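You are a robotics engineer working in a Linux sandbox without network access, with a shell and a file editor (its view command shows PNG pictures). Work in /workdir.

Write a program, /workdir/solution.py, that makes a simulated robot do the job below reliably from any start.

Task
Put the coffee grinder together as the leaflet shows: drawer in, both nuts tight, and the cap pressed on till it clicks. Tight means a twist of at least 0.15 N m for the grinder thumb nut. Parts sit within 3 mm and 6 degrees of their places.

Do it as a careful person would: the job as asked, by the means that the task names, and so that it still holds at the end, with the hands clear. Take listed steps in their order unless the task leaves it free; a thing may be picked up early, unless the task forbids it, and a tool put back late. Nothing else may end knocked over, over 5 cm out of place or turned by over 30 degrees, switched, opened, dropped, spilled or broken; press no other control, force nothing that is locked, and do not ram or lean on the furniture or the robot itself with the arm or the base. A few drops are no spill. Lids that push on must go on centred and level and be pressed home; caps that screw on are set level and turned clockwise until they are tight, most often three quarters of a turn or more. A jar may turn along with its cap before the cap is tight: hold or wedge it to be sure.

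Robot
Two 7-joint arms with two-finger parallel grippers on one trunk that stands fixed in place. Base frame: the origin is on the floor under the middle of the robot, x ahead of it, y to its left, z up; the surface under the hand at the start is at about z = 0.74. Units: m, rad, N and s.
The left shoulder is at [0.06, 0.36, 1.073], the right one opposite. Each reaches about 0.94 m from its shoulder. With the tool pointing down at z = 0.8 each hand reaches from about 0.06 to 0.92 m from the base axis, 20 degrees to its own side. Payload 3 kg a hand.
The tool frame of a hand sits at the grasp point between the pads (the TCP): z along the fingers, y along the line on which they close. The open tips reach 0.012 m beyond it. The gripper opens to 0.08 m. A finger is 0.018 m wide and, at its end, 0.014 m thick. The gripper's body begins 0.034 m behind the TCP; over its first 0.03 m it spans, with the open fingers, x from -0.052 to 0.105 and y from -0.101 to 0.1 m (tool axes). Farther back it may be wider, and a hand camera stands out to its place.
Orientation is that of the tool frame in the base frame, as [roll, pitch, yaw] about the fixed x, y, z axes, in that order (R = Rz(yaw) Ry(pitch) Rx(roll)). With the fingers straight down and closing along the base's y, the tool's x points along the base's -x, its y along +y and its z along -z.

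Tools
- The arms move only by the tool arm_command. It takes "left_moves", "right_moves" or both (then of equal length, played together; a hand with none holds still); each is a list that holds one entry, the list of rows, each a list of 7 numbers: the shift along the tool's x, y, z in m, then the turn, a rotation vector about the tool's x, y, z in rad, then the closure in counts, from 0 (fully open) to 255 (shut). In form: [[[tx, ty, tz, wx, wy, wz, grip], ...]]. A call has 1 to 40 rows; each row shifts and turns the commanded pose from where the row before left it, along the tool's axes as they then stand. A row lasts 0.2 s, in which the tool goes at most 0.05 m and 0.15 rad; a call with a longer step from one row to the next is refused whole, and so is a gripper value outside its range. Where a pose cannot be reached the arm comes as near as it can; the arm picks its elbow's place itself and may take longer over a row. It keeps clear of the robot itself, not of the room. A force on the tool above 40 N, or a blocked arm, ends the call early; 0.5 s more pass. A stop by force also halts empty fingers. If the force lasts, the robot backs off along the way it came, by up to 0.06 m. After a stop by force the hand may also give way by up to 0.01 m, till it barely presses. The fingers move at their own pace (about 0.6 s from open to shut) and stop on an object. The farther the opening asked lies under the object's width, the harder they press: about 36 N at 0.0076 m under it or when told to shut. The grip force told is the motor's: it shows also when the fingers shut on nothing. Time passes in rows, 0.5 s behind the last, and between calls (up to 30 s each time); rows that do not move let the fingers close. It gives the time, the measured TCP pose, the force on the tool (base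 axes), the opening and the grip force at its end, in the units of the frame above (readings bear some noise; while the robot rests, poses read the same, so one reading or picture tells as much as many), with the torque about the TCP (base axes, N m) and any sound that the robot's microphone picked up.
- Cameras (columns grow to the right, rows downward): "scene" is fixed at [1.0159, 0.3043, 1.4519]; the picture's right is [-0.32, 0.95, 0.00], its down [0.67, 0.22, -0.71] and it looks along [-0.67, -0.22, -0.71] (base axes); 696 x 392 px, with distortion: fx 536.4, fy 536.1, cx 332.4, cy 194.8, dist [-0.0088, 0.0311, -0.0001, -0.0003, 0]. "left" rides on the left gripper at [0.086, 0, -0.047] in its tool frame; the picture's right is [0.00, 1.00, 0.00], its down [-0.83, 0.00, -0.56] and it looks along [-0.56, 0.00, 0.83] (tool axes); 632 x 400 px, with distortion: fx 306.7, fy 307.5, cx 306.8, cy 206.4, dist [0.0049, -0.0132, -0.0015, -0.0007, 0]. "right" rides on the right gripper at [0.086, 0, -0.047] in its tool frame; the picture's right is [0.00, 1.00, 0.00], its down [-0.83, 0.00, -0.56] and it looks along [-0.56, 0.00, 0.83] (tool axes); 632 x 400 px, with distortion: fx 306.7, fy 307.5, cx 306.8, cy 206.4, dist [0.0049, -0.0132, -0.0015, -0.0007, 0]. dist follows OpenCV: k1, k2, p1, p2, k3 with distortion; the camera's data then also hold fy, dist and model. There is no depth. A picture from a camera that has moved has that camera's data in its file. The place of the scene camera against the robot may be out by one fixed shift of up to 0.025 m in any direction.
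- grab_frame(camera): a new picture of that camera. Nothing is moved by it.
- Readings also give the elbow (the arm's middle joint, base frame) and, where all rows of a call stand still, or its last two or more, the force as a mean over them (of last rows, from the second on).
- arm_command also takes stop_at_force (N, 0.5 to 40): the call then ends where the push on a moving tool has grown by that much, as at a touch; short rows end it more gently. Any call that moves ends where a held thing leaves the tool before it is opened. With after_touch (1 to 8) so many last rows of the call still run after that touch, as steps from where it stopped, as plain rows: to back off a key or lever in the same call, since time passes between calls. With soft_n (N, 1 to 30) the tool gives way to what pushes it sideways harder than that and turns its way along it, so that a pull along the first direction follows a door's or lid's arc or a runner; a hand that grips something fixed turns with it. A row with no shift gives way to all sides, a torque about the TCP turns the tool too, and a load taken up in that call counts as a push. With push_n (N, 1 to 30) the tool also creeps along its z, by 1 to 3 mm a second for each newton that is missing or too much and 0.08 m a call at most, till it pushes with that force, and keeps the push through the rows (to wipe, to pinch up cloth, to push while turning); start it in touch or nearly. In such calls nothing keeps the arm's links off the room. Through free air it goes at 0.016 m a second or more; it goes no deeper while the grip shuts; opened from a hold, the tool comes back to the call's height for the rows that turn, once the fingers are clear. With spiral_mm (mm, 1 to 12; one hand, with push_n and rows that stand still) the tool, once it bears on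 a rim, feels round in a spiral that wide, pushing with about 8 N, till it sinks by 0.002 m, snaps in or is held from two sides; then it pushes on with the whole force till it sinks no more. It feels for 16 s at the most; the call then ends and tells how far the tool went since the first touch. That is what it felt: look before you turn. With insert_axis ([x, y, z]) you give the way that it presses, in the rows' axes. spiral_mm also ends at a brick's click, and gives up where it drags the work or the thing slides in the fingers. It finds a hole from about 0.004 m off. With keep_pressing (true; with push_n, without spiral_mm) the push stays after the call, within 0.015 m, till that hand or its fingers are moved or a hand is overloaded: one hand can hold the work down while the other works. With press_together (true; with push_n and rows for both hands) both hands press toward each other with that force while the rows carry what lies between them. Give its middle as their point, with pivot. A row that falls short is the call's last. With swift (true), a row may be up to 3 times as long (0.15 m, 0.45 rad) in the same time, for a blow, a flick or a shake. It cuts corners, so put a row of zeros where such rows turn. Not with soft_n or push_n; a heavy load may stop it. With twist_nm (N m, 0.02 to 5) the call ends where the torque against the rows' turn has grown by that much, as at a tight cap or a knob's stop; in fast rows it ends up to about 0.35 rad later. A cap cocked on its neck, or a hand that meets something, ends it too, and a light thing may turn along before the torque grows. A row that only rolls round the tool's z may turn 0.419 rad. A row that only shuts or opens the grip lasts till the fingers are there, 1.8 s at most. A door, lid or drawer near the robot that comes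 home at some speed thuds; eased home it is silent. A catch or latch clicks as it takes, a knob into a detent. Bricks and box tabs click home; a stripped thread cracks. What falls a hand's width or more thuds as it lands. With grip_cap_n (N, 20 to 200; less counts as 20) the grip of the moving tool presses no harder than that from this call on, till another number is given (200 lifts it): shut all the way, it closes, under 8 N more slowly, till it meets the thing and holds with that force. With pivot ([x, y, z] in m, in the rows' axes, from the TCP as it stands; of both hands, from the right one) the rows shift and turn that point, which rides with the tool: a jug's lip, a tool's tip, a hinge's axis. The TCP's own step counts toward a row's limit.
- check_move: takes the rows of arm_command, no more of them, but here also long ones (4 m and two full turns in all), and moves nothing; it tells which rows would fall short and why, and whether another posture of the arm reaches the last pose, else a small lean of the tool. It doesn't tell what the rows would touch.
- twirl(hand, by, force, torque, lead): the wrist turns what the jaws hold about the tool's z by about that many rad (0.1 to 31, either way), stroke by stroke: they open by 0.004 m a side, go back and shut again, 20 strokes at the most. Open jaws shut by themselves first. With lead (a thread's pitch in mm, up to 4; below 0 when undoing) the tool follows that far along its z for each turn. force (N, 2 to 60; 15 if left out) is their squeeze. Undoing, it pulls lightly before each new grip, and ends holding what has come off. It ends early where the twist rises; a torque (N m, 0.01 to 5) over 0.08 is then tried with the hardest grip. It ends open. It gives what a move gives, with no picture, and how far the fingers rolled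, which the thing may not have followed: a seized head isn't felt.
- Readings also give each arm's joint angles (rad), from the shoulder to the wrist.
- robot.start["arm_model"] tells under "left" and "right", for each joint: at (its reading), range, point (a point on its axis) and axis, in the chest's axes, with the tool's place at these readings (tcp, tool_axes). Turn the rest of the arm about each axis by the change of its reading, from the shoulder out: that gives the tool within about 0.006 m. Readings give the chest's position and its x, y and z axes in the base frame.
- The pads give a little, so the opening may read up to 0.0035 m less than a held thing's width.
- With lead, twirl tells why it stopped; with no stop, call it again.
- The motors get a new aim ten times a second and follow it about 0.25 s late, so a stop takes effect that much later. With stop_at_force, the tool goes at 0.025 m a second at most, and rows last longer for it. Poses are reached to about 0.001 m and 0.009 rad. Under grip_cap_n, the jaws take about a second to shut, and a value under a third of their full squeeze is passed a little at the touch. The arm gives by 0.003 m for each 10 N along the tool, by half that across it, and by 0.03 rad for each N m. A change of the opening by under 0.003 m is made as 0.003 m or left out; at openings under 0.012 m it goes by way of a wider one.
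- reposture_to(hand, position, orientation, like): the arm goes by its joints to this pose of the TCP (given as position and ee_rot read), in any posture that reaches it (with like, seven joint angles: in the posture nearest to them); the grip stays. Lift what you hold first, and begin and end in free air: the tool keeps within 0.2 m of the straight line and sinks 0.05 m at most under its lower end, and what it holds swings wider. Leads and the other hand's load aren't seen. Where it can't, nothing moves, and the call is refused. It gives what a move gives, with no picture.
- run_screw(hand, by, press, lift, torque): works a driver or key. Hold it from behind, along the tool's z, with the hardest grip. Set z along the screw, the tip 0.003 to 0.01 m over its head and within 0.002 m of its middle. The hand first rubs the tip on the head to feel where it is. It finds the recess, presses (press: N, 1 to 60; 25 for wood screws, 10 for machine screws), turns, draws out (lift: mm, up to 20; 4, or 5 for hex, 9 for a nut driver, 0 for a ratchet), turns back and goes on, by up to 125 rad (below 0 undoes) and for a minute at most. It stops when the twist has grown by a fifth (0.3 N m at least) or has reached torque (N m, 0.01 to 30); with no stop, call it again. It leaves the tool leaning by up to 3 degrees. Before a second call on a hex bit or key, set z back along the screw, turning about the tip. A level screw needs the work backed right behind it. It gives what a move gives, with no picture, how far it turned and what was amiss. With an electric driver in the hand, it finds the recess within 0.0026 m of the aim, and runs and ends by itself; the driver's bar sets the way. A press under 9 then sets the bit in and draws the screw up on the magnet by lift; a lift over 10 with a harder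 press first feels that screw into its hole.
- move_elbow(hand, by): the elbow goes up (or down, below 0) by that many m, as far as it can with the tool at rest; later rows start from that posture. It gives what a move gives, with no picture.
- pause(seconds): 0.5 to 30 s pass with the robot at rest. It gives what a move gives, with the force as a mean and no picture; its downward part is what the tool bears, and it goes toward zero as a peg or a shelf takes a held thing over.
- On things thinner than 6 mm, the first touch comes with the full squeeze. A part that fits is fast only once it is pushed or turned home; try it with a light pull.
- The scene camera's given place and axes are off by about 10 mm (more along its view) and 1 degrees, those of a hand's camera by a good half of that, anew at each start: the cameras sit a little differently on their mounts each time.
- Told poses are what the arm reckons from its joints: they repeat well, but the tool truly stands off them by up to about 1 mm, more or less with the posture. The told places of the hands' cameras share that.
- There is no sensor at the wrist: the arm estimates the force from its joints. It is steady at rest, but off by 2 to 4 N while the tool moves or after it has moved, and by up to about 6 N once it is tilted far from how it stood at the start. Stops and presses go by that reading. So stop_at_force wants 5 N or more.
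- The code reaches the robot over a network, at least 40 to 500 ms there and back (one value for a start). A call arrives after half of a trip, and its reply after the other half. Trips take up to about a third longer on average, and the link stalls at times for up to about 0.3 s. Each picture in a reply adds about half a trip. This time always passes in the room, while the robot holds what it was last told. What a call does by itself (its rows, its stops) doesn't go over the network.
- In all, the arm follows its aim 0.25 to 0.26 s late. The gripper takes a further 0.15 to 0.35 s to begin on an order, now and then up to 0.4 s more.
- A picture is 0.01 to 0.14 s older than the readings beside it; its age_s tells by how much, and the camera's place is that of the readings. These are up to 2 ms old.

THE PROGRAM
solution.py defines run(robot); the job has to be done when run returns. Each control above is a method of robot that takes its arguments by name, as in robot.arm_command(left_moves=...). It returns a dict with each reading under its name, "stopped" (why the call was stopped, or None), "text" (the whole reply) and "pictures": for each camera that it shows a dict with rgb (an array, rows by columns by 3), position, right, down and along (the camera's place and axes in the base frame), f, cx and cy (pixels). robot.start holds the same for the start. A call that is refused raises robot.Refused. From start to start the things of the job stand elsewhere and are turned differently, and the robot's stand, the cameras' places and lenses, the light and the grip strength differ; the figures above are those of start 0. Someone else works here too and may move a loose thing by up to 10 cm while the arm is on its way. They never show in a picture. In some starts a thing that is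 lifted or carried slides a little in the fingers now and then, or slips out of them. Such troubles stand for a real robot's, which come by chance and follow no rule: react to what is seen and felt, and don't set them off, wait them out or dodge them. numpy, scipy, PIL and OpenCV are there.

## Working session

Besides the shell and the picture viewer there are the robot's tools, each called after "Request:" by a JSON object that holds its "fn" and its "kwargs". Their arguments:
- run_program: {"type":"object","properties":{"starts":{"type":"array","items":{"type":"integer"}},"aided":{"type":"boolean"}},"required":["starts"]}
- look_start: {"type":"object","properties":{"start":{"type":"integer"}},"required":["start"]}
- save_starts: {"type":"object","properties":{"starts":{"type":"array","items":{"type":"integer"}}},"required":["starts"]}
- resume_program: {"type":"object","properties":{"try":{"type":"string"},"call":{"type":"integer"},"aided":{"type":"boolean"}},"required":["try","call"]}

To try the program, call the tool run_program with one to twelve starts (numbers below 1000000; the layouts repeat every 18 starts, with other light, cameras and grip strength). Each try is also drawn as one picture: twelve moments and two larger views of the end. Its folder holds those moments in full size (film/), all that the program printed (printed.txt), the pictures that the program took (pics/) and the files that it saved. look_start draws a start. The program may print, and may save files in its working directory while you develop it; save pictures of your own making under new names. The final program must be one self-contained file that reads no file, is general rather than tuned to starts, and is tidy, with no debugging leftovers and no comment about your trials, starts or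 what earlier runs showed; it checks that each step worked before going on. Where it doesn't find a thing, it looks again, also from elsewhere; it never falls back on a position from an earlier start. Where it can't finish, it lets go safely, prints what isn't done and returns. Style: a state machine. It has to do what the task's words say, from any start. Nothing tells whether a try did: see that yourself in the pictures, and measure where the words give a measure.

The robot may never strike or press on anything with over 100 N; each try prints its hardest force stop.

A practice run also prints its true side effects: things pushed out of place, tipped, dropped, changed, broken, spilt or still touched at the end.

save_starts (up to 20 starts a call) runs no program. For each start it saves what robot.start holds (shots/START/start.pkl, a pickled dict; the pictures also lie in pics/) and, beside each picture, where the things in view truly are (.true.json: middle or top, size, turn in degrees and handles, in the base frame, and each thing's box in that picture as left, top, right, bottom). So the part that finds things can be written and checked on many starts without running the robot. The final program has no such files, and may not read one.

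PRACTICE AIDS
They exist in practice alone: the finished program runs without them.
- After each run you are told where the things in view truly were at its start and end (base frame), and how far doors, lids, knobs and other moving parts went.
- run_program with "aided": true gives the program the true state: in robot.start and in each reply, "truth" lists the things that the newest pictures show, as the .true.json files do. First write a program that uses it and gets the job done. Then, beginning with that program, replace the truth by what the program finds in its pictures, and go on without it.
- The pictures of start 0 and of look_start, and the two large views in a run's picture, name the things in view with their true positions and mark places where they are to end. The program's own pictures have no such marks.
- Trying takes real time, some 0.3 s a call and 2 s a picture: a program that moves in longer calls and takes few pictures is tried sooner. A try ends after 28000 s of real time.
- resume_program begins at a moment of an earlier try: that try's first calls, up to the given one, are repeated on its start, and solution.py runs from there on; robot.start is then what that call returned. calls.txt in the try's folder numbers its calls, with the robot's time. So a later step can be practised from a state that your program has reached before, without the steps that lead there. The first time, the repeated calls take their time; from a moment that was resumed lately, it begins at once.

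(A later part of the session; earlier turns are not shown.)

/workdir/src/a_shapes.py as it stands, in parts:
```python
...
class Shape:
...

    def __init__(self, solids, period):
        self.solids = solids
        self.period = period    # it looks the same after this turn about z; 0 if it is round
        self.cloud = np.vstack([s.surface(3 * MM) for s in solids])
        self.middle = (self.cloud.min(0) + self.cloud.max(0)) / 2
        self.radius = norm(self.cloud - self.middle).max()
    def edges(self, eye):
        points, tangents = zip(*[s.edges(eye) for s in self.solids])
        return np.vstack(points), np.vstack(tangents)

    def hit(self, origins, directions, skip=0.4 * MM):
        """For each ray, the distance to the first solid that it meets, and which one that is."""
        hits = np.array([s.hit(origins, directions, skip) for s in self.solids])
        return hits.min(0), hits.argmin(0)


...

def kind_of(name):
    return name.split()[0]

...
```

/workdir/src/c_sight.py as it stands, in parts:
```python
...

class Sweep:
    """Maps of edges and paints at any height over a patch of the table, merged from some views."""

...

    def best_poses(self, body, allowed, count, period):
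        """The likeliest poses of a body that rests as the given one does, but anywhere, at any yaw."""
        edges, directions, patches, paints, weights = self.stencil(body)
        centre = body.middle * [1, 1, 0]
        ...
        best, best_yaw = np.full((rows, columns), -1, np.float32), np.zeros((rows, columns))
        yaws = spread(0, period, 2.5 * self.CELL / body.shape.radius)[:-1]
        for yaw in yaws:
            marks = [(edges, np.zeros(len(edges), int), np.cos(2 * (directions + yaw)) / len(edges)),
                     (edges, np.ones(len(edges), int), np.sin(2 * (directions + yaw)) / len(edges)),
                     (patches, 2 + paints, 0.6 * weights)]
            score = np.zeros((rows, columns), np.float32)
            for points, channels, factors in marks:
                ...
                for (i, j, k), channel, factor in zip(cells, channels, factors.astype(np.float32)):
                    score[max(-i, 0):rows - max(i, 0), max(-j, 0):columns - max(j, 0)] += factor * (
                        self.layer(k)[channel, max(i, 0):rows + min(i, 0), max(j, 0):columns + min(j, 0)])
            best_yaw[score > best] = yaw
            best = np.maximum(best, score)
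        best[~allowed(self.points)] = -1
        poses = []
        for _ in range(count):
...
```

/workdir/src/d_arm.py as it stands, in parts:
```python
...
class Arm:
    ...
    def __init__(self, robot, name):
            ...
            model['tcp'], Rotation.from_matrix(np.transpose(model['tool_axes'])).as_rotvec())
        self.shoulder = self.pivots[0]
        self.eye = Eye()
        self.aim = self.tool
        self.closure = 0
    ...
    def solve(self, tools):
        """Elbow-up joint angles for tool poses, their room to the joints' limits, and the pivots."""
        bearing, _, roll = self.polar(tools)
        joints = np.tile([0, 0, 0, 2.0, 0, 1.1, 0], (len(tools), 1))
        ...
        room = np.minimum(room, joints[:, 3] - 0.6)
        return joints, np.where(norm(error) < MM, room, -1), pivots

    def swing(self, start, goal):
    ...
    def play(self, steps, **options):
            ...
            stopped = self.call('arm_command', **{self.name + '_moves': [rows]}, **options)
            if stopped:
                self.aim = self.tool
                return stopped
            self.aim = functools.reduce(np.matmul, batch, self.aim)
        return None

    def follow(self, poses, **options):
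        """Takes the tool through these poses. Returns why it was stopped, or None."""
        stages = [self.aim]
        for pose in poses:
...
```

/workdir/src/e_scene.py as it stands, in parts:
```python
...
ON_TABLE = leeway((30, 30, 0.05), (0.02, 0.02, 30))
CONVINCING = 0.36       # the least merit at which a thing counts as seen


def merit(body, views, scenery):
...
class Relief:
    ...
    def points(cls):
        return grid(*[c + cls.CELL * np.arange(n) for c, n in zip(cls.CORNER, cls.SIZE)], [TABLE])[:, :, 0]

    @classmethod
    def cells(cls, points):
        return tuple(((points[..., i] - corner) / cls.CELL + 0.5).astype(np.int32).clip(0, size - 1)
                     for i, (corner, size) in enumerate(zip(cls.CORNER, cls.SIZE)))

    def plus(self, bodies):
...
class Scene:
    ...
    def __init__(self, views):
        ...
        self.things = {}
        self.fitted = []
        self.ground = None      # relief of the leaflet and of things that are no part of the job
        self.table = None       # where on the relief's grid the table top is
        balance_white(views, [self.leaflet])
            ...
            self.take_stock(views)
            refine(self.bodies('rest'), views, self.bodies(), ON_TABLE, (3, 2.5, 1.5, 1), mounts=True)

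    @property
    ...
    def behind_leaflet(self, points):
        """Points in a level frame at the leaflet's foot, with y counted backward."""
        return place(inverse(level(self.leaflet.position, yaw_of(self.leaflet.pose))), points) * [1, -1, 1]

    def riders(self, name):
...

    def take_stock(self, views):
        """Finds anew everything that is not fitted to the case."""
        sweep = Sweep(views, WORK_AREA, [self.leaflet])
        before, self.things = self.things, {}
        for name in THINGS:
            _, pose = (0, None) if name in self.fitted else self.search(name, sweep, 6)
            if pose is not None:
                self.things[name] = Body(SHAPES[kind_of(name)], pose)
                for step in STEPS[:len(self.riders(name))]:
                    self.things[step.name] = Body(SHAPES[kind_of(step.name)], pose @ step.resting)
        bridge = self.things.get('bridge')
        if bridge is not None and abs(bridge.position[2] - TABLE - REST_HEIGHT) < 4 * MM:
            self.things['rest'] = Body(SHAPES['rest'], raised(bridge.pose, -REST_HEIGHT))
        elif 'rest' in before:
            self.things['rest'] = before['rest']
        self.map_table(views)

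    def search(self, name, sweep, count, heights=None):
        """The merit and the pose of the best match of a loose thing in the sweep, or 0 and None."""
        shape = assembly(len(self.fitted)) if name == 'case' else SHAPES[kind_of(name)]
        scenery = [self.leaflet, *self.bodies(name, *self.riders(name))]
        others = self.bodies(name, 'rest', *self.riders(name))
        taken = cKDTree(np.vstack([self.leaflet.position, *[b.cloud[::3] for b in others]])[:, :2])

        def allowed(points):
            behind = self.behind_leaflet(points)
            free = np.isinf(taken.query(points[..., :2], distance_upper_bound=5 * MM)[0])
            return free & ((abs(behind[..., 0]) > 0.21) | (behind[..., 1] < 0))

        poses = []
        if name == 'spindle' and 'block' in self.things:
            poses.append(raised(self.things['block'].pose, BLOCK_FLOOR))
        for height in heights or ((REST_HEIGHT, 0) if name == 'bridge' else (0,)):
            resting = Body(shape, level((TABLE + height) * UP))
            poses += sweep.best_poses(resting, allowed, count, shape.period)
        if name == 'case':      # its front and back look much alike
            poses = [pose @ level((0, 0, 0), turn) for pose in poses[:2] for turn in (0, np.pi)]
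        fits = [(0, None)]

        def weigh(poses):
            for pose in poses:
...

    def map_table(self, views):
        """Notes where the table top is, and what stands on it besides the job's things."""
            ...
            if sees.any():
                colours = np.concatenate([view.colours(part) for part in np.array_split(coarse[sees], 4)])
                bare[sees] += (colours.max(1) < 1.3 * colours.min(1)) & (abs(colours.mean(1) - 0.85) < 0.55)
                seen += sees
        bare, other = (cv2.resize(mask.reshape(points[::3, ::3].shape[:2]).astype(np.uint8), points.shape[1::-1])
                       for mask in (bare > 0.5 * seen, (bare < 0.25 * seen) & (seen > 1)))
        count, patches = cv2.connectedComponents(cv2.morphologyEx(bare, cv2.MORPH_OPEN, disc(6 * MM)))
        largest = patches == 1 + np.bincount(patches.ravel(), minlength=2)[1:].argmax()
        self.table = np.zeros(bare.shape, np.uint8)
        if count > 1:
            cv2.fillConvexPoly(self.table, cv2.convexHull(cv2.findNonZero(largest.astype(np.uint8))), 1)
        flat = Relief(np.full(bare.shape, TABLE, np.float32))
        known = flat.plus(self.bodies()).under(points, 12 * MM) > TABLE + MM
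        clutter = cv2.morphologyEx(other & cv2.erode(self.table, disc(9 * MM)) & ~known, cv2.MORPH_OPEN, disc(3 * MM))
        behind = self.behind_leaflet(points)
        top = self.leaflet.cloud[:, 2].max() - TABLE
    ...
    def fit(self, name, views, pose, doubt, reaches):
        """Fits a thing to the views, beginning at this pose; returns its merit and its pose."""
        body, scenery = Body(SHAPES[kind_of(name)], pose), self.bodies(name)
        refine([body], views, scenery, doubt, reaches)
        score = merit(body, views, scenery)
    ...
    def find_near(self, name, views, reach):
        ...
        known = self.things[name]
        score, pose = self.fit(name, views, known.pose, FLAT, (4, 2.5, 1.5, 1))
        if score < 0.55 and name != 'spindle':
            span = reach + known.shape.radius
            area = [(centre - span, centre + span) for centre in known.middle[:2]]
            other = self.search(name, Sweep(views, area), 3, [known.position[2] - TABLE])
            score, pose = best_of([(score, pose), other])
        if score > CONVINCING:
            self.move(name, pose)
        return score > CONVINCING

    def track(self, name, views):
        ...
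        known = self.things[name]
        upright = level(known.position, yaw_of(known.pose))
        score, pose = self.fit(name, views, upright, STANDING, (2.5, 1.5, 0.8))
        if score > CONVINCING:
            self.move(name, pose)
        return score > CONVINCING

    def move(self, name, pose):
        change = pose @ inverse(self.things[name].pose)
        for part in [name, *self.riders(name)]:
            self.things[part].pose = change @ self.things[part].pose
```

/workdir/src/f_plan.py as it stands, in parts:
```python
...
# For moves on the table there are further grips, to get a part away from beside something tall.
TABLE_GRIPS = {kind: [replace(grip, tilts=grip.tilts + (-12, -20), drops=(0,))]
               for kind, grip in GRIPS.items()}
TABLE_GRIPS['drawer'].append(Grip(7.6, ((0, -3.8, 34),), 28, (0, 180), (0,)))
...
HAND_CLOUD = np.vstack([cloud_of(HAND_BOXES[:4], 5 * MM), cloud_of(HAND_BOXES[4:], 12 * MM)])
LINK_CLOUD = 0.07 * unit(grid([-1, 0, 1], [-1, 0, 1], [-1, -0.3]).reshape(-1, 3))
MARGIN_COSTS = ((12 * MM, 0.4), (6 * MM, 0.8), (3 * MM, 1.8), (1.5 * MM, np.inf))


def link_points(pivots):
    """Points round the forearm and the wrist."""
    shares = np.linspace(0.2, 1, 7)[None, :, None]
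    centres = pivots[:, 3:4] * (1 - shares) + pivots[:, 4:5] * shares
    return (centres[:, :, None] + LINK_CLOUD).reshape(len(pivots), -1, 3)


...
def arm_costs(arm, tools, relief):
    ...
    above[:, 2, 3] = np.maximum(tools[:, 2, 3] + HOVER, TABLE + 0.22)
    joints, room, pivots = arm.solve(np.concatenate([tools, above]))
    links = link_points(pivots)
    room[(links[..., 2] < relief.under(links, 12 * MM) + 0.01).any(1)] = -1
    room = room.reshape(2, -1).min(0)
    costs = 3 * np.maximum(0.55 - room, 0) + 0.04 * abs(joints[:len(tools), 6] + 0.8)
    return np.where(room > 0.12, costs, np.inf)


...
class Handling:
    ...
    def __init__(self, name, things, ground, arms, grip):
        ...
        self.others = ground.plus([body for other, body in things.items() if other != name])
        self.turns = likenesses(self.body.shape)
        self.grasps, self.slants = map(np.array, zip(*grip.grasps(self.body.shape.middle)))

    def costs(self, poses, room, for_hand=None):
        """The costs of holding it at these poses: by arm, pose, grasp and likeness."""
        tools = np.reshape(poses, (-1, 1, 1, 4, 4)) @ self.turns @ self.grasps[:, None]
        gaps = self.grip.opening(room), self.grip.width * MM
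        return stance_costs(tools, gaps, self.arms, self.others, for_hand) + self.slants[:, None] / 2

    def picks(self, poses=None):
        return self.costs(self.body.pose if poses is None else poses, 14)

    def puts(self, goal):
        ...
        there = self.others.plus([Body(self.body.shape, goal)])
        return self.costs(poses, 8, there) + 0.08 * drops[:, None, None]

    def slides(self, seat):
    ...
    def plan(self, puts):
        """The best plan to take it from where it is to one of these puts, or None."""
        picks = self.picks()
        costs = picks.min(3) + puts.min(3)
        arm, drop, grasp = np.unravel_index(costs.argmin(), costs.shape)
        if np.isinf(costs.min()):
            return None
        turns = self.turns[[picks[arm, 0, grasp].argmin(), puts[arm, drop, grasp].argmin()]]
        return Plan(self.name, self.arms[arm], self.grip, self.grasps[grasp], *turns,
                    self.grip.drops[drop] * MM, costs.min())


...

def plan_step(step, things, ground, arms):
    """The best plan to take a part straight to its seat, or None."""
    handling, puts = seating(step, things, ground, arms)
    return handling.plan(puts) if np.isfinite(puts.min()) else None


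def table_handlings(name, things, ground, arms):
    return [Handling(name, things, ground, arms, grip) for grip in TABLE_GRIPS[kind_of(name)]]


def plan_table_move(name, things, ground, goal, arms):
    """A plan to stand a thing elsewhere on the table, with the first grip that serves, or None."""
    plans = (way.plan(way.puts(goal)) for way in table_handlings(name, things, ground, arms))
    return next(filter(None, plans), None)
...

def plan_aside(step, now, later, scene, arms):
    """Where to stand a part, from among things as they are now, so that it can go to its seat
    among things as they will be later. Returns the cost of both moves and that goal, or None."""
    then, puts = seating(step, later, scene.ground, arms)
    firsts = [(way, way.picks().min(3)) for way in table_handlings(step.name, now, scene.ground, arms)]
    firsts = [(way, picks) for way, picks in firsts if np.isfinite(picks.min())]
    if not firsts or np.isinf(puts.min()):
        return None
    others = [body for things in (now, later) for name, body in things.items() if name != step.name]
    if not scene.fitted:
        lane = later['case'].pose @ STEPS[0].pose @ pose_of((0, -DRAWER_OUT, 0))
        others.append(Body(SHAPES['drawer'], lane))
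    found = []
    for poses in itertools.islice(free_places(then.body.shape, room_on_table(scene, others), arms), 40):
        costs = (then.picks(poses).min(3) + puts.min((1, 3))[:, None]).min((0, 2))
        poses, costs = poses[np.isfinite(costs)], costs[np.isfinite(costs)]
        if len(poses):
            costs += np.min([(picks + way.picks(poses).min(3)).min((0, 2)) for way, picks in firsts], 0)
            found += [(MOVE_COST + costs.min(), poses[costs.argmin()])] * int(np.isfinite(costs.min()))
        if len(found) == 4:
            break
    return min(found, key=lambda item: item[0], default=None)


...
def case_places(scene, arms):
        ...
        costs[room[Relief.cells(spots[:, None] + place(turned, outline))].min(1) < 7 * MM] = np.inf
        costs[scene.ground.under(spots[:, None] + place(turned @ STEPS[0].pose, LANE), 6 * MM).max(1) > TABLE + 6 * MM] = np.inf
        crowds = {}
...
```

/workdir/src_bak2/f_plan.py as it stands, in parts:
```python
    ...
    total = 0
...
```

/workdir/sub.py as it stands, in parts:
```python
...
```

```bash
cd /workdir && cp -r src src_bak4 && python3 - <<'P'
from sub import sub
sub('a_shapes.py',
'''    def __init__(self, solids, period):
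        self.solids = solids
        self.period = period    # it looks the same after this turn about z; 0 if it is round
        self.cloud = np.vstack([s.surface(3 * MM) for s in solids])
''','''    def __init__(self, solids, period, lie=np.eye(4)):
        self.solids = solids
        self.period = period    # it looks the same after this turn about z; 0 if it is round
        self.lie, self.back = lie, inverse(lie)     # how the solids lie, if it is not upright
        self.cloud = place(lie, np.vstack([s.surface(3 * MM) for s in solids]))
''',
'''        points, tangents = zip(*[s.edges(eye) for s in self.solids])
        return np.vstack(points), np.vstack(tangents)
''','''        points, tangents = zip(*[s.edges(place(self.back, eye)) for s in self.solids])
        return place(self.lie, np.vstack(points)), np.vstack(tangents) @ self.lie[:3, :3].T
''',
'''        hits = np.array([s.hit(origins, directions, skip) for s in self.solids])
        return hits.min(0), hits.argmin(0)
''','''        origins, directions = place(self.back, origins), directions @ self.lie[:3, :3]
        hits = np.array([s.hit(origins, directions, skip) for s in self.solids])
        return hits.min(0), hits.argmin(0)

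    def turned(self, about_z, about_y, about_x=0):
        """The pose in which it touches the floor over the origin after these turns (degrees)."""
        turn = Rotation.from_euler('zyx', (about_z, about_y, about_x), degrees=True)
        cloud = turn.apply(self.cloud)
        low, high = cloud.min(0), cloud.max(0)
        return pose_of(-np.r_[(low + high)[:2] / 2, low[2]], turn.as_rotvec())
''',
'''def kind_of(name):
''','''class Fallen(Shape):
    """A part that has fallen over. The fingers can take it across y, where it has this width, at
    this spot of the upright part, and tip it back by so much to its next rest (mm, degrees)."""

    def __init__(self, kind, turns, period, width, spot, tip):
        super().__init__(SHAPES[kind].solids, period, SHAPES[kind].turned(*turns))
        self.kind, self.width, self.tip = kind, width, tip
        self.spot = tuple(place(self.lie, np.array(spot) * MM) / MM)


FALLEN = (
    Fallen('ring', (0, 90), np.pi, 39.6, (-1.5, 0, 18), 90),
    Fallen('spindle', (0, 95.3), 2 * np.pi, 7.8, (-2, 0, 48), 95.3),
    Fallen('hopper', (0, 69.6), 2 * np.pi, 74, (0, 0, 35.5), 69.6),
    Fallen('hopper', (0, 180), 0, 47.2, (0, 0, 1), 110.4),
    Fallen('nut', (0, 90), 2 * np.pi, 23, (-2, 0, 15), 90),
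    Fallen('nut', (0, 180), 0, 23, (-2, 0, 0), 90),
    Fallen('spacer', (0, 90), np.pi, 18, (-2.5, 0, 18), 90),
    Fallen('crank', (90, 73, -2.4), 2 * np.pi, 18.6, (0, 0, 16), 73),
    Fallen('crank', (-90, 73, 2.4), 2 * np.pi, 18.6, (0, 0, 16), 73),
    Fallen('cap', (0, 90), 2 * np.pi, 18, (-2.5, 0, 13), 90),
)


def kind_of(name):
''')

sub('d_arm.py',
'''        self.shoulder = self.pivots[0]
''','''        self.shoulder = self.pivots[0]
        self.shunned = []       # tool poses at which something went wrong
''',
'''            if stopped:
                self.aim = self.tool
                return stopped
            self.aim = functools.reduce(np.matmul, batch, self.aim)
''','''            self.aim = functools.reduce(np.matmul, batch, self.aim)
            off = inverse(self.aim) @ self.tool
            if stopped or norm(off[:3, 3]) > 0.012 or norm(turn_of(off)) > 0.12:
                self.aim = self.tool
                return stopped or 'the arm fell short'
''',
'''        """Elbow-up joint angles for tool poses, their room to the joints' limits, and the pivots."""
''','''        """Elbow-up joint angles for tool poses, and their room to the joints' limits."""
''',
'''np.where(norm(error) < MM, room, -1), pivots
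''','''np.where(norm(error) < MM, room, -1)
''')

sub('f_plan.py',
'''TABLE_GRIPS = {kind: [replace(grip, tilts=grip.tilts + (-12, -20), drops=(0,))]
''','''TABLE_GRIPS = {kind: [replace(grip, tilts=tuple({0, 15, -12, -20, *grip.tilts}), drops=(0,))]
''',
'''LINK_CLOUD = 0.07 * unit(grid([-1, 0, 1], [-1, 0, 1], [-1, -0.3]).reshape(-1, 3))
''','''# Balls that cover the forearm, which bows out beside the wrist: how far each lies along it and
# aside of it, and its radius.
LINK_BALLS = np.array([(0.15, 0, 0.065), (0.3, 0, 0.065), (0.45, 0.01, 0.065), (0.6, 0.06, 0.045),
                       (0.72, 0.075, 0.04), (0.85, 0.08, 0.045), (1, 0.08, 0.06), (1, 0, 0.07)])
UNDERSIDE = Lathe(None, [(0, -60), (30, -52), (52, -30), (60, 0)]).surface(22 * MM)[:-3] / 0.06
''',
'''def link_points(pivots):
    """Points round the forearm and the wrist."""
    shares = np.linspace(0.2, 1, 7)[None, :, None]
    centres = pivots[:, 3:4] * (1 - shares) + pivots[:, 4:5] * shares
    return (centres[:, :, None] + LINK_CLOUD).reshape(len(pivots), -1, 3)
''','''def link_centres(arm, joints):
    """The centres of LINK_BALLS for rows of joint angles."""
    _, pivots, axes = arm.forward(joints)
    along, aside, _ = LINK_BALLS.T[..., None]
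    return pivots[:, 3:4] * (1 - along) + pivots[:, 4:5] * along - arm.side * axes[:, 5:6] * aside
''',
'''    joints, room, pivots = arm.solve(np.concatenate([tools, above]))
    links = link_points(pivots)
    room[(links[..., 2] < relief.under(links, 12 * MM) + 0.01).any(1)] = -1
    room = room.reshape(2, -1).min(0)
    costs = 3 * np.maximum(0.55 - room, 0) + 0.04 * abs(joints[:len(tools), 6] + 0.8)
    return np.where(room > 0.12, costs, np.inf)
''','''    joints, room = arm.solve(np.concatenate([tools, above]))
    centres = link_centres(arm, joints)
    links = centres[:, :, None] + LINK_BALLS[:, 2, None, None] * UNDERSIDE
    room[(links[..., 2] < relief.under(links, 15 * MM) + 0.01).any((1, 2))] = -1
    room[norm((centres * [1, -1, 1] - arm.shoulder)[..., :2]).min(1) < 0.27] = -1
    room = room.reshape(2, -1).min(0)
    costs = 3 * np.maximum(0.55 - room, 0) + 0.04 * abs(joints[:len(tools), 6] + 0.8)
    for tool in arm.shunned:
        costs += 2 * ((norm(tools[:, :2, 3] - tool[:2, 3]) < 0.15)
                      & (abs(wrap(heading_of(tools) - heading_of(tool))) < 0.4))
    return np.where(room > 0.12, costs, np.inf)
''')
P
grep -n "solve(" src/*.py; python3 - <<'P'
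from dev import *
print(UNDERSIDE.shape, UNDERSIDE[-12:])
C=pickle.load(open('runs/019_start60/calls.pkl','rb'))
R=FakeRobot(6); a=Arm(R,'left')
print([ (i+1,n) for i,(n,k,r) in enumerate(C[26:34],26)])
import re
for i in (28,31): 
    r=C[i][2]; print(r.get('left_position'),r.get('left_ee_rot'),r.get('left_joint angles'),r.get('right_position'),r.get('right_elbow'))
P
./lg 019_start60 27 36 | cut -c1-200
```

```text
src/c_sight.py:125:            step = np.linalg.solve(system, pull)
src/d_arm.py:83:    def solve(self, tools):
src/d_arm.py:97:            joints += (slopes @ np.linalg.solve(square, step[..., None]))[..., 0]
src/f_plan.py:124:    joints, room = arm.solve(np.concatenate([tools, above]))
(113, 3) [[ 0.09  0.49 -0.5 ]
 [-0.25  0.43 -0.5 ]
 [-0.47  0.17 -0.5 ]
 [-0.47 -0.17 -0.5 ]
 [-0.25 -0.43 -0.5 ]
 [ 0.09 -0.49 -0.5 ]
 [ 0.38 -0.32 -0.5 ]
 [ 0.25  0.   -0.75]
 [ 0.18  0.18 -0.75]
 [ 0.    0.25 -0.75]
 [-0.18  0.18 -0.75]
 [-0.25  0.   -0.75]]
[(27, 'grab_frame'), (28, 'arm_command'), (29, 'grab_frame'), (30, 'arm_command'), (31, 'grab_frame'), (32, 'arm_command'), (33, 'arm_command'), (34, 'move_elbow')]
None None None None None
[0.316, -0.2255, 0.986] [-3.14, -0.673, 0.563] [0.613, 0.716, 0.953, 1.6, -1.119, 1.627, -0.775] [0.3503, -0.6202, 1.1997] [-0.039, -0.341, 1.3838]
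31 == choose t 64.3 real 370
31 == pick nut 2 t 64.3 real 415
31 plan left tilt 42 drop 0 cost 1.2 [434. 32. 740 0 0 0.]
32 !!!! drawer: the arm did not get to where it was sent
32 == recover nut 2 t 101.2 real 482
33 feel short -0.5 [-0.1 1.9 -1.1] gap 37.4 z 296.5
33 == survey nut 2 t 104.1 real 488
34 elbow 0.096 [1. 0.5 0.4 1.6 -0.8 1.5 -1.] [66.8 112.5 178.1] 105.8
35 !!!! drawer: the arm did not get to where it was sent
35 == recover nut 2 t 111.1 real 501
36 feel short 0.1 [0.2 0.3 -0.9] gap 79.9 z 527.5
36 == survey nut 2 t 114.0 real 507
```

```bash
cd /workdir && python3 - <<'P'
from sub import sub
sub('f_plan.py',
'''UNDERSIDE = Lathe(None, [(0, -60), (30, -52), (52, -30), (60, 0)]).surface(22 * MM)[:-3] / 0.06
''','''UNDERSIDE = unit(grid(spread(-1, 1, 0.5), spread(-1, 1, 0.5), [-1, -0.25]).reshape(-1, 3))
''',
'''    joints, room = arm.solve(np.concatenate([tools, above]))
    centres = link_centres(arm, joints)
    links = centres[:, :, None] + LINK_BALLS[:, 2, None, None] * UNDERSIDE
    room[(links[..., 2] < relief.under(links, 15 * MM) + 0.01).any((1, 2))] = -1
    room[norm((centres * [1, -1, 1] - arm.shoulder)[..., :2]).min(1) < 0.27] = -1
    room = room.reshape(2, -1).min(0)
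''','''    joints, room = arm.solve(np.concatenate([tools, above]))
    centres = link_centres(arm, joints)
    links = centres[:, :, None] + LINK_BALLS[:, 2, None, None] * UNDERSIDE
    room[(links[..., 2] < relief.under(links, 15 * MM) + 0.01).any((1, 2))] = -1
    other_shoulder = arm.shoulder[:2] * [1, -1]
    room[norm(centres[..., :2] - other_shoulder).min(1) < 0.28] = -1
    room = room.reshape(2, -1).min(0)
    room[norm(tools[:, :2, 3] - other_shoulder) < 0.28] = -1
''',
'''        self.turns = likenesses(self.body.shape)
        self.grasps, self.slants = map(np.array, zip(*grip.grasps(self.body.shape.middle)))

    def costs(self, poses, room, for_hand=None):
        """The costs of holding it at these poses: by arm, pose, grasp and likeness."""
        tools = np.reshape(poses, (-1, 1, 1, 4, 4)) @ self.turns @ self.grasps[:, None]
        gaps = self.grip.opening(room), self.grip.width * MM
        return stance_costs(tools, gaps, self.arms, self.others, for_hand) + self.slants[:, None] / 2

    def picks(self, poses=None):
        return self.costs(self.body.pose if poses is None else poses, 14)
''','''        self.turns = self.put_turns = likenesses(self.body.shape)
        self.grasps, self.slants = map(np.array, zip(*grip.grasps(self.body.shape.middle)))

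    def costs(self, poses, turns, room, for_hand=None):
        """The costs of holding it at these poses, turned so: by arm, pose, grasp and turn."""
        tools = np.reshape(poses, (-1, 1, 1, 4, 4)) @ turns @ self.grasps[:, None]
        gaps = self.grip.opening(room), self.grip.width * MM
        costs = stance_costs(tools, gaps, self.arms, self.others, for_hand)
        return costs + self.slants[:, None] / 2

    def picks(self, poses=None):
        return self.costs(self.body.pose if poses is None else poses, self.turns, 14)
''',
'''        return self.costs(poses, 8, there) + 0.08 * drops[:, None, None]
''','''        return self.costs(poses, self.put_turns, 8, there) + 0.08 * drops[:, None, None]

    def rightings(self, goal):
        """The costs of setting it, a fallen part, down at the goal so that it comes to its next
        rest. It may be let go some degrees short of that, to settle by itself."""
        shape = self.body.shape
        yaws, shorts = grid(np.radians(np.arange(0, 360, 20)), (0, 6, 12, 18)).reshape(-1, 2).T
        self.put_turns = np.array([level((0, 0, 0), yaw) @ shape.turned(0, short - shape.tip)
                                   for yaw, short in zip(yaws, shorts)])
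        return self.costs(goal, self.put_turns, 8) + 0.15 * shorts
''',
'''        turns = self.turns[[picks[arm, 0, grasp].argmin(), puts[arm, drop, grasp].argmin()]]
        return Plan(self.name, self.arms[arm], self.grip, self.grasps[grasp], *turns,
                    self.grip.drops[drop] * MM, costs.min())
''','''        pick_turn = self.turns[picks[arm, 0, grasp].argmin()]
        put_turn = self.put_turns[puts[arm, drop, grasp].argmin()]
        return Plan(self.name, self.arms[arm], self.grip, self.grasps[grasp], pick_turn, put_turn,
                    self.grip.drops[drop] * MM, costs.min())
''',
'''def table_handlings(name, things, ground, arms):
    return [Handling(name, things, ground, arms, grip) for grip in TABLE_GRIPS[kind_of(name)]]
''','''def table_handlings(name, things, ground, arms):
    shape, grips = things[name].shape, TABLE_GRIPS[kind_of(name)]
    if isinstance(shape, Fallen):
        tilts = (*range(-35, -10, 3), 0, 20, *range(35, 75, 3))
        grips = [Grip(shape.width, (shape.spot,), 1.5, (0, 180), tilts)]
    return [Handling(name, things, ground, arms, grip) for grip in grips]
''',
'''def plan_aside(step, now, later, scene, arms):
    """Where to stand a part, from among things as they are now, so that it can go to its seat
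    among things as they will be later. Returns the cost of both moves and that goal, or None."""
    then, puts = seating(step, later, scene.ground, arms)
    firsts = [(way, way.picks().min(3)) for way in table_handlings(step.name, now, scene.ground, arms)]
    firsts = [(way, picks) for way, picks in firsts if np.isfinite(picks.min())]
    if not firsts or np.isinf(puts.min()):
        return None
    others = [body for things in (now, later) for name, body in things.items() if name != step.name]
    if not scene.fitted:
        lane = later['case'].pose @ STEPS[0].pose @ pose_of((0, -DRAWER_OUT, 0))
        others.append(Body(SHAPES['drawer'], lane))
    found = []
    for poses in itertools.islice(free_places(then.body.shape, room_on_table(scene, others), arms), 40):
        costs = (then.picks(poses).min(3) + puts.min((1, 3))[:, None]).min((0, 2))
        poses, costs = poses[np.isfinite(costs)], costs[np.isfinite(costs)]
        if len(poses):
            costs += np.min([(picks + way.picks(poses).min(3)).min((0, 2)) for way, picks in firsts], 0)
            found += [(MOVE_COST + costs.min(), poses[costs.argmin()])] * int(np.isfinite(costs.min()))
        if len(found) == 4:
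            break
    return min(found, key=lambda item: item[0], default=None)
''','''def plan_aside(then, puts, now, later, scene, arms):
    """Where to stand a part, from among things as they are now, so that it can then be taken to
    one of these puts among things as they will be later. Returns the cost of both moves and that
    goal, or None."""
    ways = table_handlings(then.name, now, scene.ground, arms)
    firsts = [(way, way.picks().min(3)) for way in ways]
    firsts = [(way, picks) for way, picks in firsts if np.isfinite(picks.min())]
    if not firsts or np.isinf(puts.min()):
        return None
    others = [body for things in (now, later) for name, body in things.items() if name != then.name]
    if not scene.fitted:
        lane = later['case'].pose @ STEPS[0].pose @ pose_of((0, -DRAWER_OUT, 0))
        others.append(Body(SHAPES['drawer'], lane))
    found = []
    places = free_places(then.body.shape, room_on_table(scene, others), arms)
    for poses in itertools.islice(places, 40):
        costs = (then.picks(poses).min(3) + puts.min((1, 3))[:, None]).min((0, 2))
        poses, costs = poses[np.isfinite(costs)], costs[np.isfinite(costs)]
        if len(poses):
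            moves = [(picks + way.picks(poses).min(3)).min((0, 2)) for way, picks in firsts]
            costs += MOVE_COST + np.min(moves, 0)
            if np.isfinite(costs.min()):
                found.append((costs.min(), poses[costs.argmin()]))
        if len(found) == 4:
            break
    return min(found, key=lambda item: item[0], default=None)


def plan_next(step, scene, arms):
    """The next move with a step's part: back toward upright if it has fallen, else to its seat,
    or first to a better place for either. Returns the plan and its goal on the table, if any."""
    things, goal = scene.things, None
    if isinstance(things[step.name].shape, Fallen):
        way, = table_handlings(step.name, things, scene.ground, arms)
        places = free_places(SHAPES['hopper'], room_on_table(scene, scene.bodies(step.name)), arms)
        choices = [(way.rightings(goal), goal) for goal, in itertools.islice(places, 8)]
        if not choices:
            return None, None
        picks = way.picks().min(3)
        puts, goal = min(choices, key=lambda choice: (
            (picks + choice[0].min(3)).min(), np.isinf(choice[0].min(3)).sum()))
    else:
        way, puts = seating(step, things, scene.ground, arms)
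    plan = way.plan(puts)
    aside = None if plan else plan_aside(way, puts, things, things, scene, arms)
    if aside:
        return plan_table_move(step.name, things, scene.ground, aside[1], arms), aside[1]
    return plan, goal
''',
'''def plan_step(step, things, ground, arms):
    """The best plan to take a part straight to its seat, or None."""
    handling, puts = seating(step, things, ground, arms)
    return handling.plan(puts) if np.isfinite(puts.min()) else None


''','',
'''        plan = None if step.name in crowd else plan_step(step, later, scene.ground, arms)
        first = None if plan or not moves else plan_aside(step, now, later, scene, arms)
''','''        way, puts = seating(step, later, scene.ground, arms)
        plan = None if step.name in crowd else way.plan(puts)
        first = None if plan or not moves else plan_aside(way, puts, now, later, scene, arms)
''',
'''(plan_aside(step, later, later, scene, arms) or [hopeless])[0]''','''(plan_aside(way, puts, later, later, scene, arms) or [hopeless])[0]''',
'''        picks = self.picks()
        costs = picks.min(3) + puts.min(3)
''','''        picks = self.picks() if np.isfinite(puts.min()) else puts[:, :1]
        costs = picks.min(3) + puts.min(3)
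''',
'''    for step in (step for step in STEPS if step.name in now):
''','''    for step in STEPS:
        if step.name not in now or isinstance(now[step.name].shape, Fallen):
            continue
''',
'''        costs[scene.ground.under(spots[:, None] + place(turned @ STEPS[0].pose, LANE), 6 * MM).max(1) > TABLE + 6 * MM] = np.inf
''','''        lanes = spots[:, None] + place(turned @ STEPS[0].pose, LANE)
        costs[scene.ground.under(lanes, 6 * MM).max(1) > TABLE + 6 * MM] = np.inf
''',
'''        places += [(costs[i], shifted(turned, spots[i]), [name for name in crowds if crowds[name][i]])
                   for i in np.flatnonzero(np.isfinite(costs))]
''','''        for i in np.flatnonzero(np.isfinite(costs)):
            crowd = [name for name in crowds if crowds[name][i]]
            places.append((costs[i], shifted(turned, spots[i]), crowd))
''',
'''        if all(norm(pose[:3, 3] - other[:3, 3]) > 0.05 or abs(wrap(yaw_of(pose) - yaw_of(other))) > 0.6
               for other in chosen):
''','''        changes = (inverse(other) @ pose for other in chosen)
        if all(norm(change[:3, 3]) > 0.05 or abs(yaw_of(change)) > 0.6 for change in changes):
''')
P
cat t_scene.py | head -30; ls v/scene*.pkl | wc -l
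```

```text
from dev import *
import os
for f in sys.argv[1:]:
    s=int(f.split('start')[1]); t=time.time(); NOTES.clear(); eyes,V=load_survey(f+'/log.pkl'); sc=Scene(V); B=true_bodies(s)
    o=[]
    for n in THINGS:
        if n not in sc.things: o.append(n+' MISSING'); continue
        e=min(norm(b.position-sc.things[n].position) for k,b in B if k==kind_of(n))*1e3; ms=[x[4] for x in NOTES if x[1]==n]
        o.append(f"{n[:3]} {e:.0f}/{max(ms):.2f}"+(f"({sorted(ms)[-2]:.2f})" if len(ms)>1 else ''))
    print(s,*o,round(time.time()-t),flush=True); pickle.dump(sc,open(f'v/scene{s%18}.pkl','wb'))
18
```

```bash
cd /workdir && python3 - <<'P'
from sub import sub
sub('f_plan.py',
'''        places = free_places(SHAPES['hopper'], room_on_table(scene, scene.bodies(step.name)), arms)
''','''        circle = Shape([hole(way.body.shape.radius / MM, 0)], 0)
        places = free_places(circle, room_on_table(scene, scene.bodies(step.name)), arms)
''')
s=open('src/e_scene.py').read()
a=s.index('    def take_stock'); b=s.index('    def map_table')
s=s[:a]+'''    def take_stock(self, views):
        """Finds anew everything that is not fitted to the case."""
        sweep = Sweep(views, WORK_AREA, [self.leaflet])
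        before, self.things = self.things, {}
        for name in sorted(THINGS, key=lambda name: kind_of(name) in self.strays):
            heights = (REST_HEIGHT, 0) if name == 'bridge' else (0,)
            if kind_of(name) in self.strays - {'case'} and 'case' in self.things:
                heights += (PLATE_TOP * MM,)
            _, body = (0, None) if name in self.fitted else self.search(name, sweep, 6, heights)
            if body is not None:
                self.things[name] = body
                for step in STEPS[:len(self.riders(name))]:
                    shape = SHAPES[kind_of(step.name)]
                    self.things[step.name] = Body(shape, body.pose @ step.resting)
        bridge = self.things.get('bridge')
        if bridge is not None and abs(bridge.position[2] - TABLE - REST_HEIGHT) < 4 * MM:
            self.things['rest'] = Body(SHAPES['rest'], raised(bridge.pose, -REST_HEIGHT))
        elif 'rest' in before:
            self.things['rest'] = before['rest']
        self.map_table(views)

    def search(self, name, sweep, count, heights):
        """The merit and the body of the best match of a loose thing in the sweep, or 0 and None."""
        kind, fits = kind_of(name), [(0, None)]
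        shapes = [SHAPES[kind], *[s for s in FALLEN if s.kind == kind and kind in self.strays]]
        for shape in shapes:
            seen = assembly(len(self.fitted)) if name == 'case' else shape
            poses = [pose for height in heights for pose in sweep.best_poses(
                Body(seen, level((TABLE + height) * UP)), self.vacant(name, sweep, height), count)]
            if shape is SHAPES['spindle'] and 'block' in self.things:
                poses.insert(0, raised(self.things['block'].pose, BLOCK_FLOOR))
            if name == 'case':      # its front and back look much alike
                poses = [pose @ level((0, 0, 0), turn) for pose in poses[:2] for turn in (0, np.pi)]
            score, pose = self.weigh(name, seen, poses, sweep.views)
            if 0.25 < score < SURE:     # it may have settled on the wrong one of two parallel edges
                poses = [pose @ pose_of(side * 4 * MM * axis)
                         for axis in np.eye(3)[:2] for side in (-1, 1)]
                score, pose = best_of([(score, pose), self.weigh(name, seen, poses, sweep.views)])
            if score > CONVINCING:
                fits.append((score, Body(shape, pose)))
        return best_of(fits)

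    def vacant(self, name, sweep, height):
        """Where in the sweep the thing could be, at this height above the table."""
        if height > 0.05 and 'case' in self.things:
            off = abs(place(inverse(self.case.pose), sweep.points)[..., :2])
            return (off.max(-1) < 0.062) & (norm(off) > 0.025)
        others = self.bodies(name, 'rest', *self.riders(name))
        taken = cKDTree(np.vstack([self.leaflet.position, *[b.cloud[::3] for b in others]])[:, :2])
        free = np.isinf(taken.query(sweep.points[..., :2], distance_upper_bound=5 * MM)[0])
        behind = self.behind_leaflet(sweep.points)
        return free & ((abs(behind[..., 0]) > 0.21) | (behind[..., 1] < 0))

    def weigh(self, name, shape, poses, views):
        """Fits the shape from each of these poses in turn; returns the best merit and its pose."""
        scenery, fits = [self.leaflet, *self.bodies(name, *self.riders(name))], [(0, None)]
        for pose in poses:
            body = Body(shape, pose)
            refine([body], views, scenery)
            score = merit(body, views, scenery)
            note('search', name, body, views, score)
            fits.append((score, raised(body.pose, pose[2, 3] - body.position[2])))
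            if score > SURE and name != 'case':
                break
        return best_of(fits)

'''+s[b:]
open('src/e_scene.py','w').write(s)
sub('e_scene.py',
'''CONVINCING = 0.36       # the least merit at which a thing counts as seen
''','''CONVINCING = 0.36       # the least merit at which a thing counts as seen
SURE = 0.62             # from this merit on, no better match is looked for
''',
'''        self.fitted = []
''','''        self.fitted = []
        self.strays = set()     # kinds of parts that were dropped or missed, and may lie anyhow
''',
'''        body, scenery = Body(SHAPES[kind_of(name)], pose), self.bodies(name)
''','''        body, scenery = Body(self.things[name].shape, pose), self.bodies(name)
''',
'''        score, pose = self.fit(name, views, known.pose, FLAT, (4, 2.5, 1.5, 1))
        if score < 0.55 and name != 'spindle':
            span = reach + known.shape.radius
            area = [(centre - span, centre + span) for centre in known.middle[:2]]
            other = self.search(name, Sweep(views, area), 3, [known.position[2] - TABLE])
            score, pose = best_of([(score, pose), other])
        if score > CONVINCING:
            self.move(name, pose)
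''','''        upright = level(known.position, yaw_of(known.pose))
        score, pose = self.fit(name, views, upright, FLAT, (4, 2.5, 1.5, 1))
        if kind_of(name) in self.strays or score < 0.55 and name != 'spindle':
            span = reach + known.shape.radius
            area = [(centre - span, centre + span) for centre in known.middle[:2]]
            other, body = self.search(name, Sweep(views, area), 3, [known.position[2] - TABLE])
            if other > score + 0.03:
                score, pose, known.shape = other, body.pose, body.shape
        if score > CONVINCING:
            self.move(name, pose)
''',
'''        return grid(*[c + cls.CELL * np.arange(n) for c, n in zip(cls.CORNER, cls.SIZE)], [TABLE])[:, :, 0]
''','''        axes = [corner + cls.CELL * np.arange(size) for corner, size in zip(cls.CORNER, cls.SIZE)]
        return grid(*axes, [TABLE])[:, :, 0]
''',
'''        return tuple(((points[..., i] - corner) / cls.CELL + 0.5).astype(np.int32).clip(0, size - 1)
                     for i, (corner, size) in enumerate(zip(cls.CORNER, cls.SIZE)))
''','''        return tuple(((points[..., i] - corner) / cls.CELL + 0.5).astype(np.int32).clip(0, size - 1)
                     for i, (corner, size) in enumerate(zip(cls.CORNER, cls.SIZE)))
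''',
'''            refine(self.bodies('rest'), views, self.bodies(), ON_TABLE, (3, 2.5, 1.5, 1), mounts=True)
''','''            found = self.bodies('rest')
            refine(found, views, self.bodies(), ON_TABLE, (3, 2.5, 1.5, 1), mounts=True)
''',
'''        return place(inverse(level(self.leaflet.position, yaw_of(self.leaflet.pose))), points) * [1, -1, 1]
''','''        foot = level(self.leaflet.position, yaw_of(self.leaflet.pose))
        return place(inverse(foot), points) * [1, -1, 1]
''',
'''                colours = np.concatenate([view.colours(part) for part in np.array_split(coarse[sees], 4)])
                bare[sees] += (colours.max(1) < 1.3 * colours.min(1)) & (abs(colours.mean(1) - 0.85) < 0.55)
                seen += sees
        bare, other = (cv2.resize(mask.reshape(points[::3, ::3].shape[:2]).astype(np.uint8), points.shape[1::-1])
                       for mask in (bare > 0.5 * seen, (bare < 0.25 * seen) & (seen > 1)))
        count, patches = cv2.connectedComponents(cv2.morphologyEx(bare, cv2.MORPH_OPEN, disc(6 * MM)))
''','''                colours = np.vstack([view.colours(p) for p in np.array_split(coarse[sees], 4)])
                greyish = colours.max(1) < 1.3 * colours.min(1)
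                bare[sees] += greyish & (abs(colours.mean(1) - 0.85) < 0.55)
                seen += sees
        masks = np.uint8([bare > 0.5 * seen, (bare < 0.25 * seen) & (seen > 1)])
        bare, other = (cv2.resize(mask.reshape(len(points[::3]), -1), points.shape[1::-1])
                       for mask in masks)
        bare = cv2.morphologyEx(bare, cv2.MORPH_OPEN, disc(6 * MM))
        count, patches = cv2.connectedComponents(bare)
''',
'''            cv2.fillConvexPoly(self.table, cv2.convexHull(cv2.findNonZero(largest.astype(np.uint8))), 1)
''','''            cv2.fillConvexPoly(self.table, cv2.convexHull(cv2.findNonZero(np.uint8(largest))), 1)
''',
'''        clutter = cv2.morphologyEx(other & cv2.erode(self.table, disc(9 * MM)) & ~known, cv2.MORPH_OPEN, disc(3 * MM))
''','''        clutter = other & cv2.erode(self.table, disc(9 * MM)) & ~known
        clutter = cv2.morphologyEx(clutter, cv2.MORPH_OPEN, disc(3 * MM))
''')
sub('c_sight.py',
'''    def best_poses(self, body, allowed, count, period):
        """The likeliest poses of a body that rests as the given one does, but anywhere, at any yaw."""
''','''    def best_poses(self, body, allowed, count):
        """The likeliest poses of a body that rests as this one does, but anywhere, at any yaw."""
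''',
'''        yaws = spread(0, period, 2.5 * self.CELL / body.shape.radius)[:-1]
        for yaw in yaws:
            marks = [(edges, np.zeros(len(edges), int), np.cos(2 * (directions + yaw)) / len(edges)),
                     (edges, np.ones(len(edges), int), np.sin(2 * (directions + yaw)) / len(edges)),
                     (patches, 2 + paints, 0.6 * weights)]
''','''        for yaw in spread(0, body.shape.period, 2.5 * self.CELL / body.shape.radius)[:-1]:
            doubled = 2 * (directions + yaw)
            marks = [(edges, np.zeros(len(edges), int), np.cos(doubled) / len(edges)),
                     (edges, np.ones(len(edges), int), np.sin(doubled) / len(edges)),
                     (patches, 2 + paints, 0.6 * weights)]
''',
'''                    score[max(-i, 0):rows - max(i, 0), max(-j, 0):columns - max(j, 0)] += factor * (
                        self.layer(k)[channel, max(i, 0):rows + min(i, 0), max(j, 0):columns + min(j, 0)])
''','''                    source = self.layer(k)[channel][overlap(i, rows), overlap(j, columns)]
                    score[overlap(-i, rows), overlap(-j, columns)] += factor * source
''',
'''        best[~allowed(self.points)] = -1
''','''        best[~allowed] = -1
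''',
'''class Sweep:
''','''def overlap(shift, size):
    return slice(max(shift, 0), size + min(shift, 0))


class Sweep:
''')
P
python3 - <<'P'
from dev import *
# upright vs upside-down nut in close views
import glob
for run in ['019_start52','019_start53','017_start49','017_start51','017_start50']:
    N=load_notes(run); seen=set()
    for n in N:
        if n['what']=='fit' and n['name'].startswith('nut') and n['pose'][2,3]<.76 and n['call'] not in seen:
            seen.add(n['call']); sc=Scene.__new__(Scene); sc.things={k:Body(SHAPES[kind_of(k)],p) for k,p in n['things'].items()}; sc.fitted=[]; sc.strays={'nut'}; sc.leaflet=Body(Shape([Box(None,both(210),(-1,0),(0,306))],2*np.pi),level((0,-3,0)))
            NOTES.clear(); t=time.time(); sc.find_near(n['name'],n['views'],0.03); best={}
            for x in NOTES:
                k='up' if x[2].shape is SHAPES['nut'] else 'side' if x[2].shape.period else 'down'; best[k]=max(best.get(k,0),round(float(x[4]),2))
            print(run,n['call'],len(n['views']),best,round(time.time()-t,1))
P
```

```text
019_start52 134 1 {'up': 0.85, 'side': 0.57, 'down': 0.34} 0.4
019_start52 137 2 {'up': 0.85, 'side': 0.24, 'down': 0.38} 0.6
019_start52 297 1 {'up': 0.77, 'side': 0.27, 'down': 0.17} 0.3
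019_start52 300 2 {'up': 0.73, 'side': 0.41, 'down': 0.3} 0.8
019_start52 344 1 {'up': 0.5, 'side': 0.38, 'down': 0.58} 0.5
019_start52 347 2 {'up': 0.5, 'side': 0.38, 'down': 0.58} 1.0
019_start53 170 1 {'up': 0.78, 'side': 0.39, 'down': 0.3} 0.4
019_start53 173 2 {'up': 0.69, 'side': 0.34, 'down': 0.21} 0.6
019_start53 346 1 {'up': 0.71, 'side': 0.38, 'down': 0.3} 0.4
019_start53 349 2 {'up': 0.8, 'side': 0.33, 'down': 0.3} 0.8
017_start49 128 1 {'up': 0.84, 'side': 0.39, 'down': 0.34} 0.4
017_start49 131 2 {'up': 0.88, 'side': 0.24, 'down': 0.35} 0.7
017_start49 184 1 {'up': 0.81, 'side': 0.28, 'down': 0.34} 0.5
017_start49 187 2 {'up': 0.81, 'side': 0.3, 'down': 0.33} 0.9
017_start51 199 1 {'up': 0.81, 'side': 0.32, 'down': 0.36} 0.4
017_start51 202 2 {'up': 0.8, 'side': 0.42, 'down': 0.34} 0.8
017_start51 265 1 {'up': 0.83, 'side': 0.43, 'down': 0.43} 0.4
017_start51 268 2 {'up': 0.78, 'side': 0.37, 'down': 0.33} 0.8
```

```bash
cd /workdir && python3 - <<'P'
from dev import *
N=load_notes('019_start52'); ims=[]
for n in N:
    if n['name']=='nut 2' and n['call'] in(347,352,300) :
        for v in n['views'][-2:]:
            row=[]
            for sh in (None,FALLEN[5],SHAPES['nut']):
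                b=Body(sh or FALLEN[5],n['pose'].copy()); refine([b],[v],[],FLAT,(3,2,1))
                if sh is None:
                    uv=v.project(b.middle[None])[0].astype(int); im=v.rgb[max(uv[1]-55,0):uv[1]+55,uv[0]-55:uv[0]+55,::-1]; row.append(cv2.resize((255*(im/255.)**.7).astype(np.uint8),None,fx=3,fy=3,interpolation=cv2.INTER_CUBIC))
                else: row.append(overlay(v,[b],sc=4,maxs=330)); print(n['call'],np.round(agreement(b,[v],[]),2))
            ims.append(hcat(row))
cv2.imwrite('v/a.png',vcat(ims[1:5]))
P
```

```text
300 [ 0.34  0.9  78.  ]
300 [ 0.73  0.95 68.  ]
300 [ 0.43  0.78 74.  ]
300 [ 0.75  0.92 72.  ]
347 [ 0.64  0.94 76.  ]
347 [ 0.53  0.99 68.  ]
347 [ 0.66  0.95 73.  ]
347 [ 0.5   0.95 74.  ]
352 [ 0.63  0.9  58.  ]
352 [ 0.62  0.88 57.  ]
```

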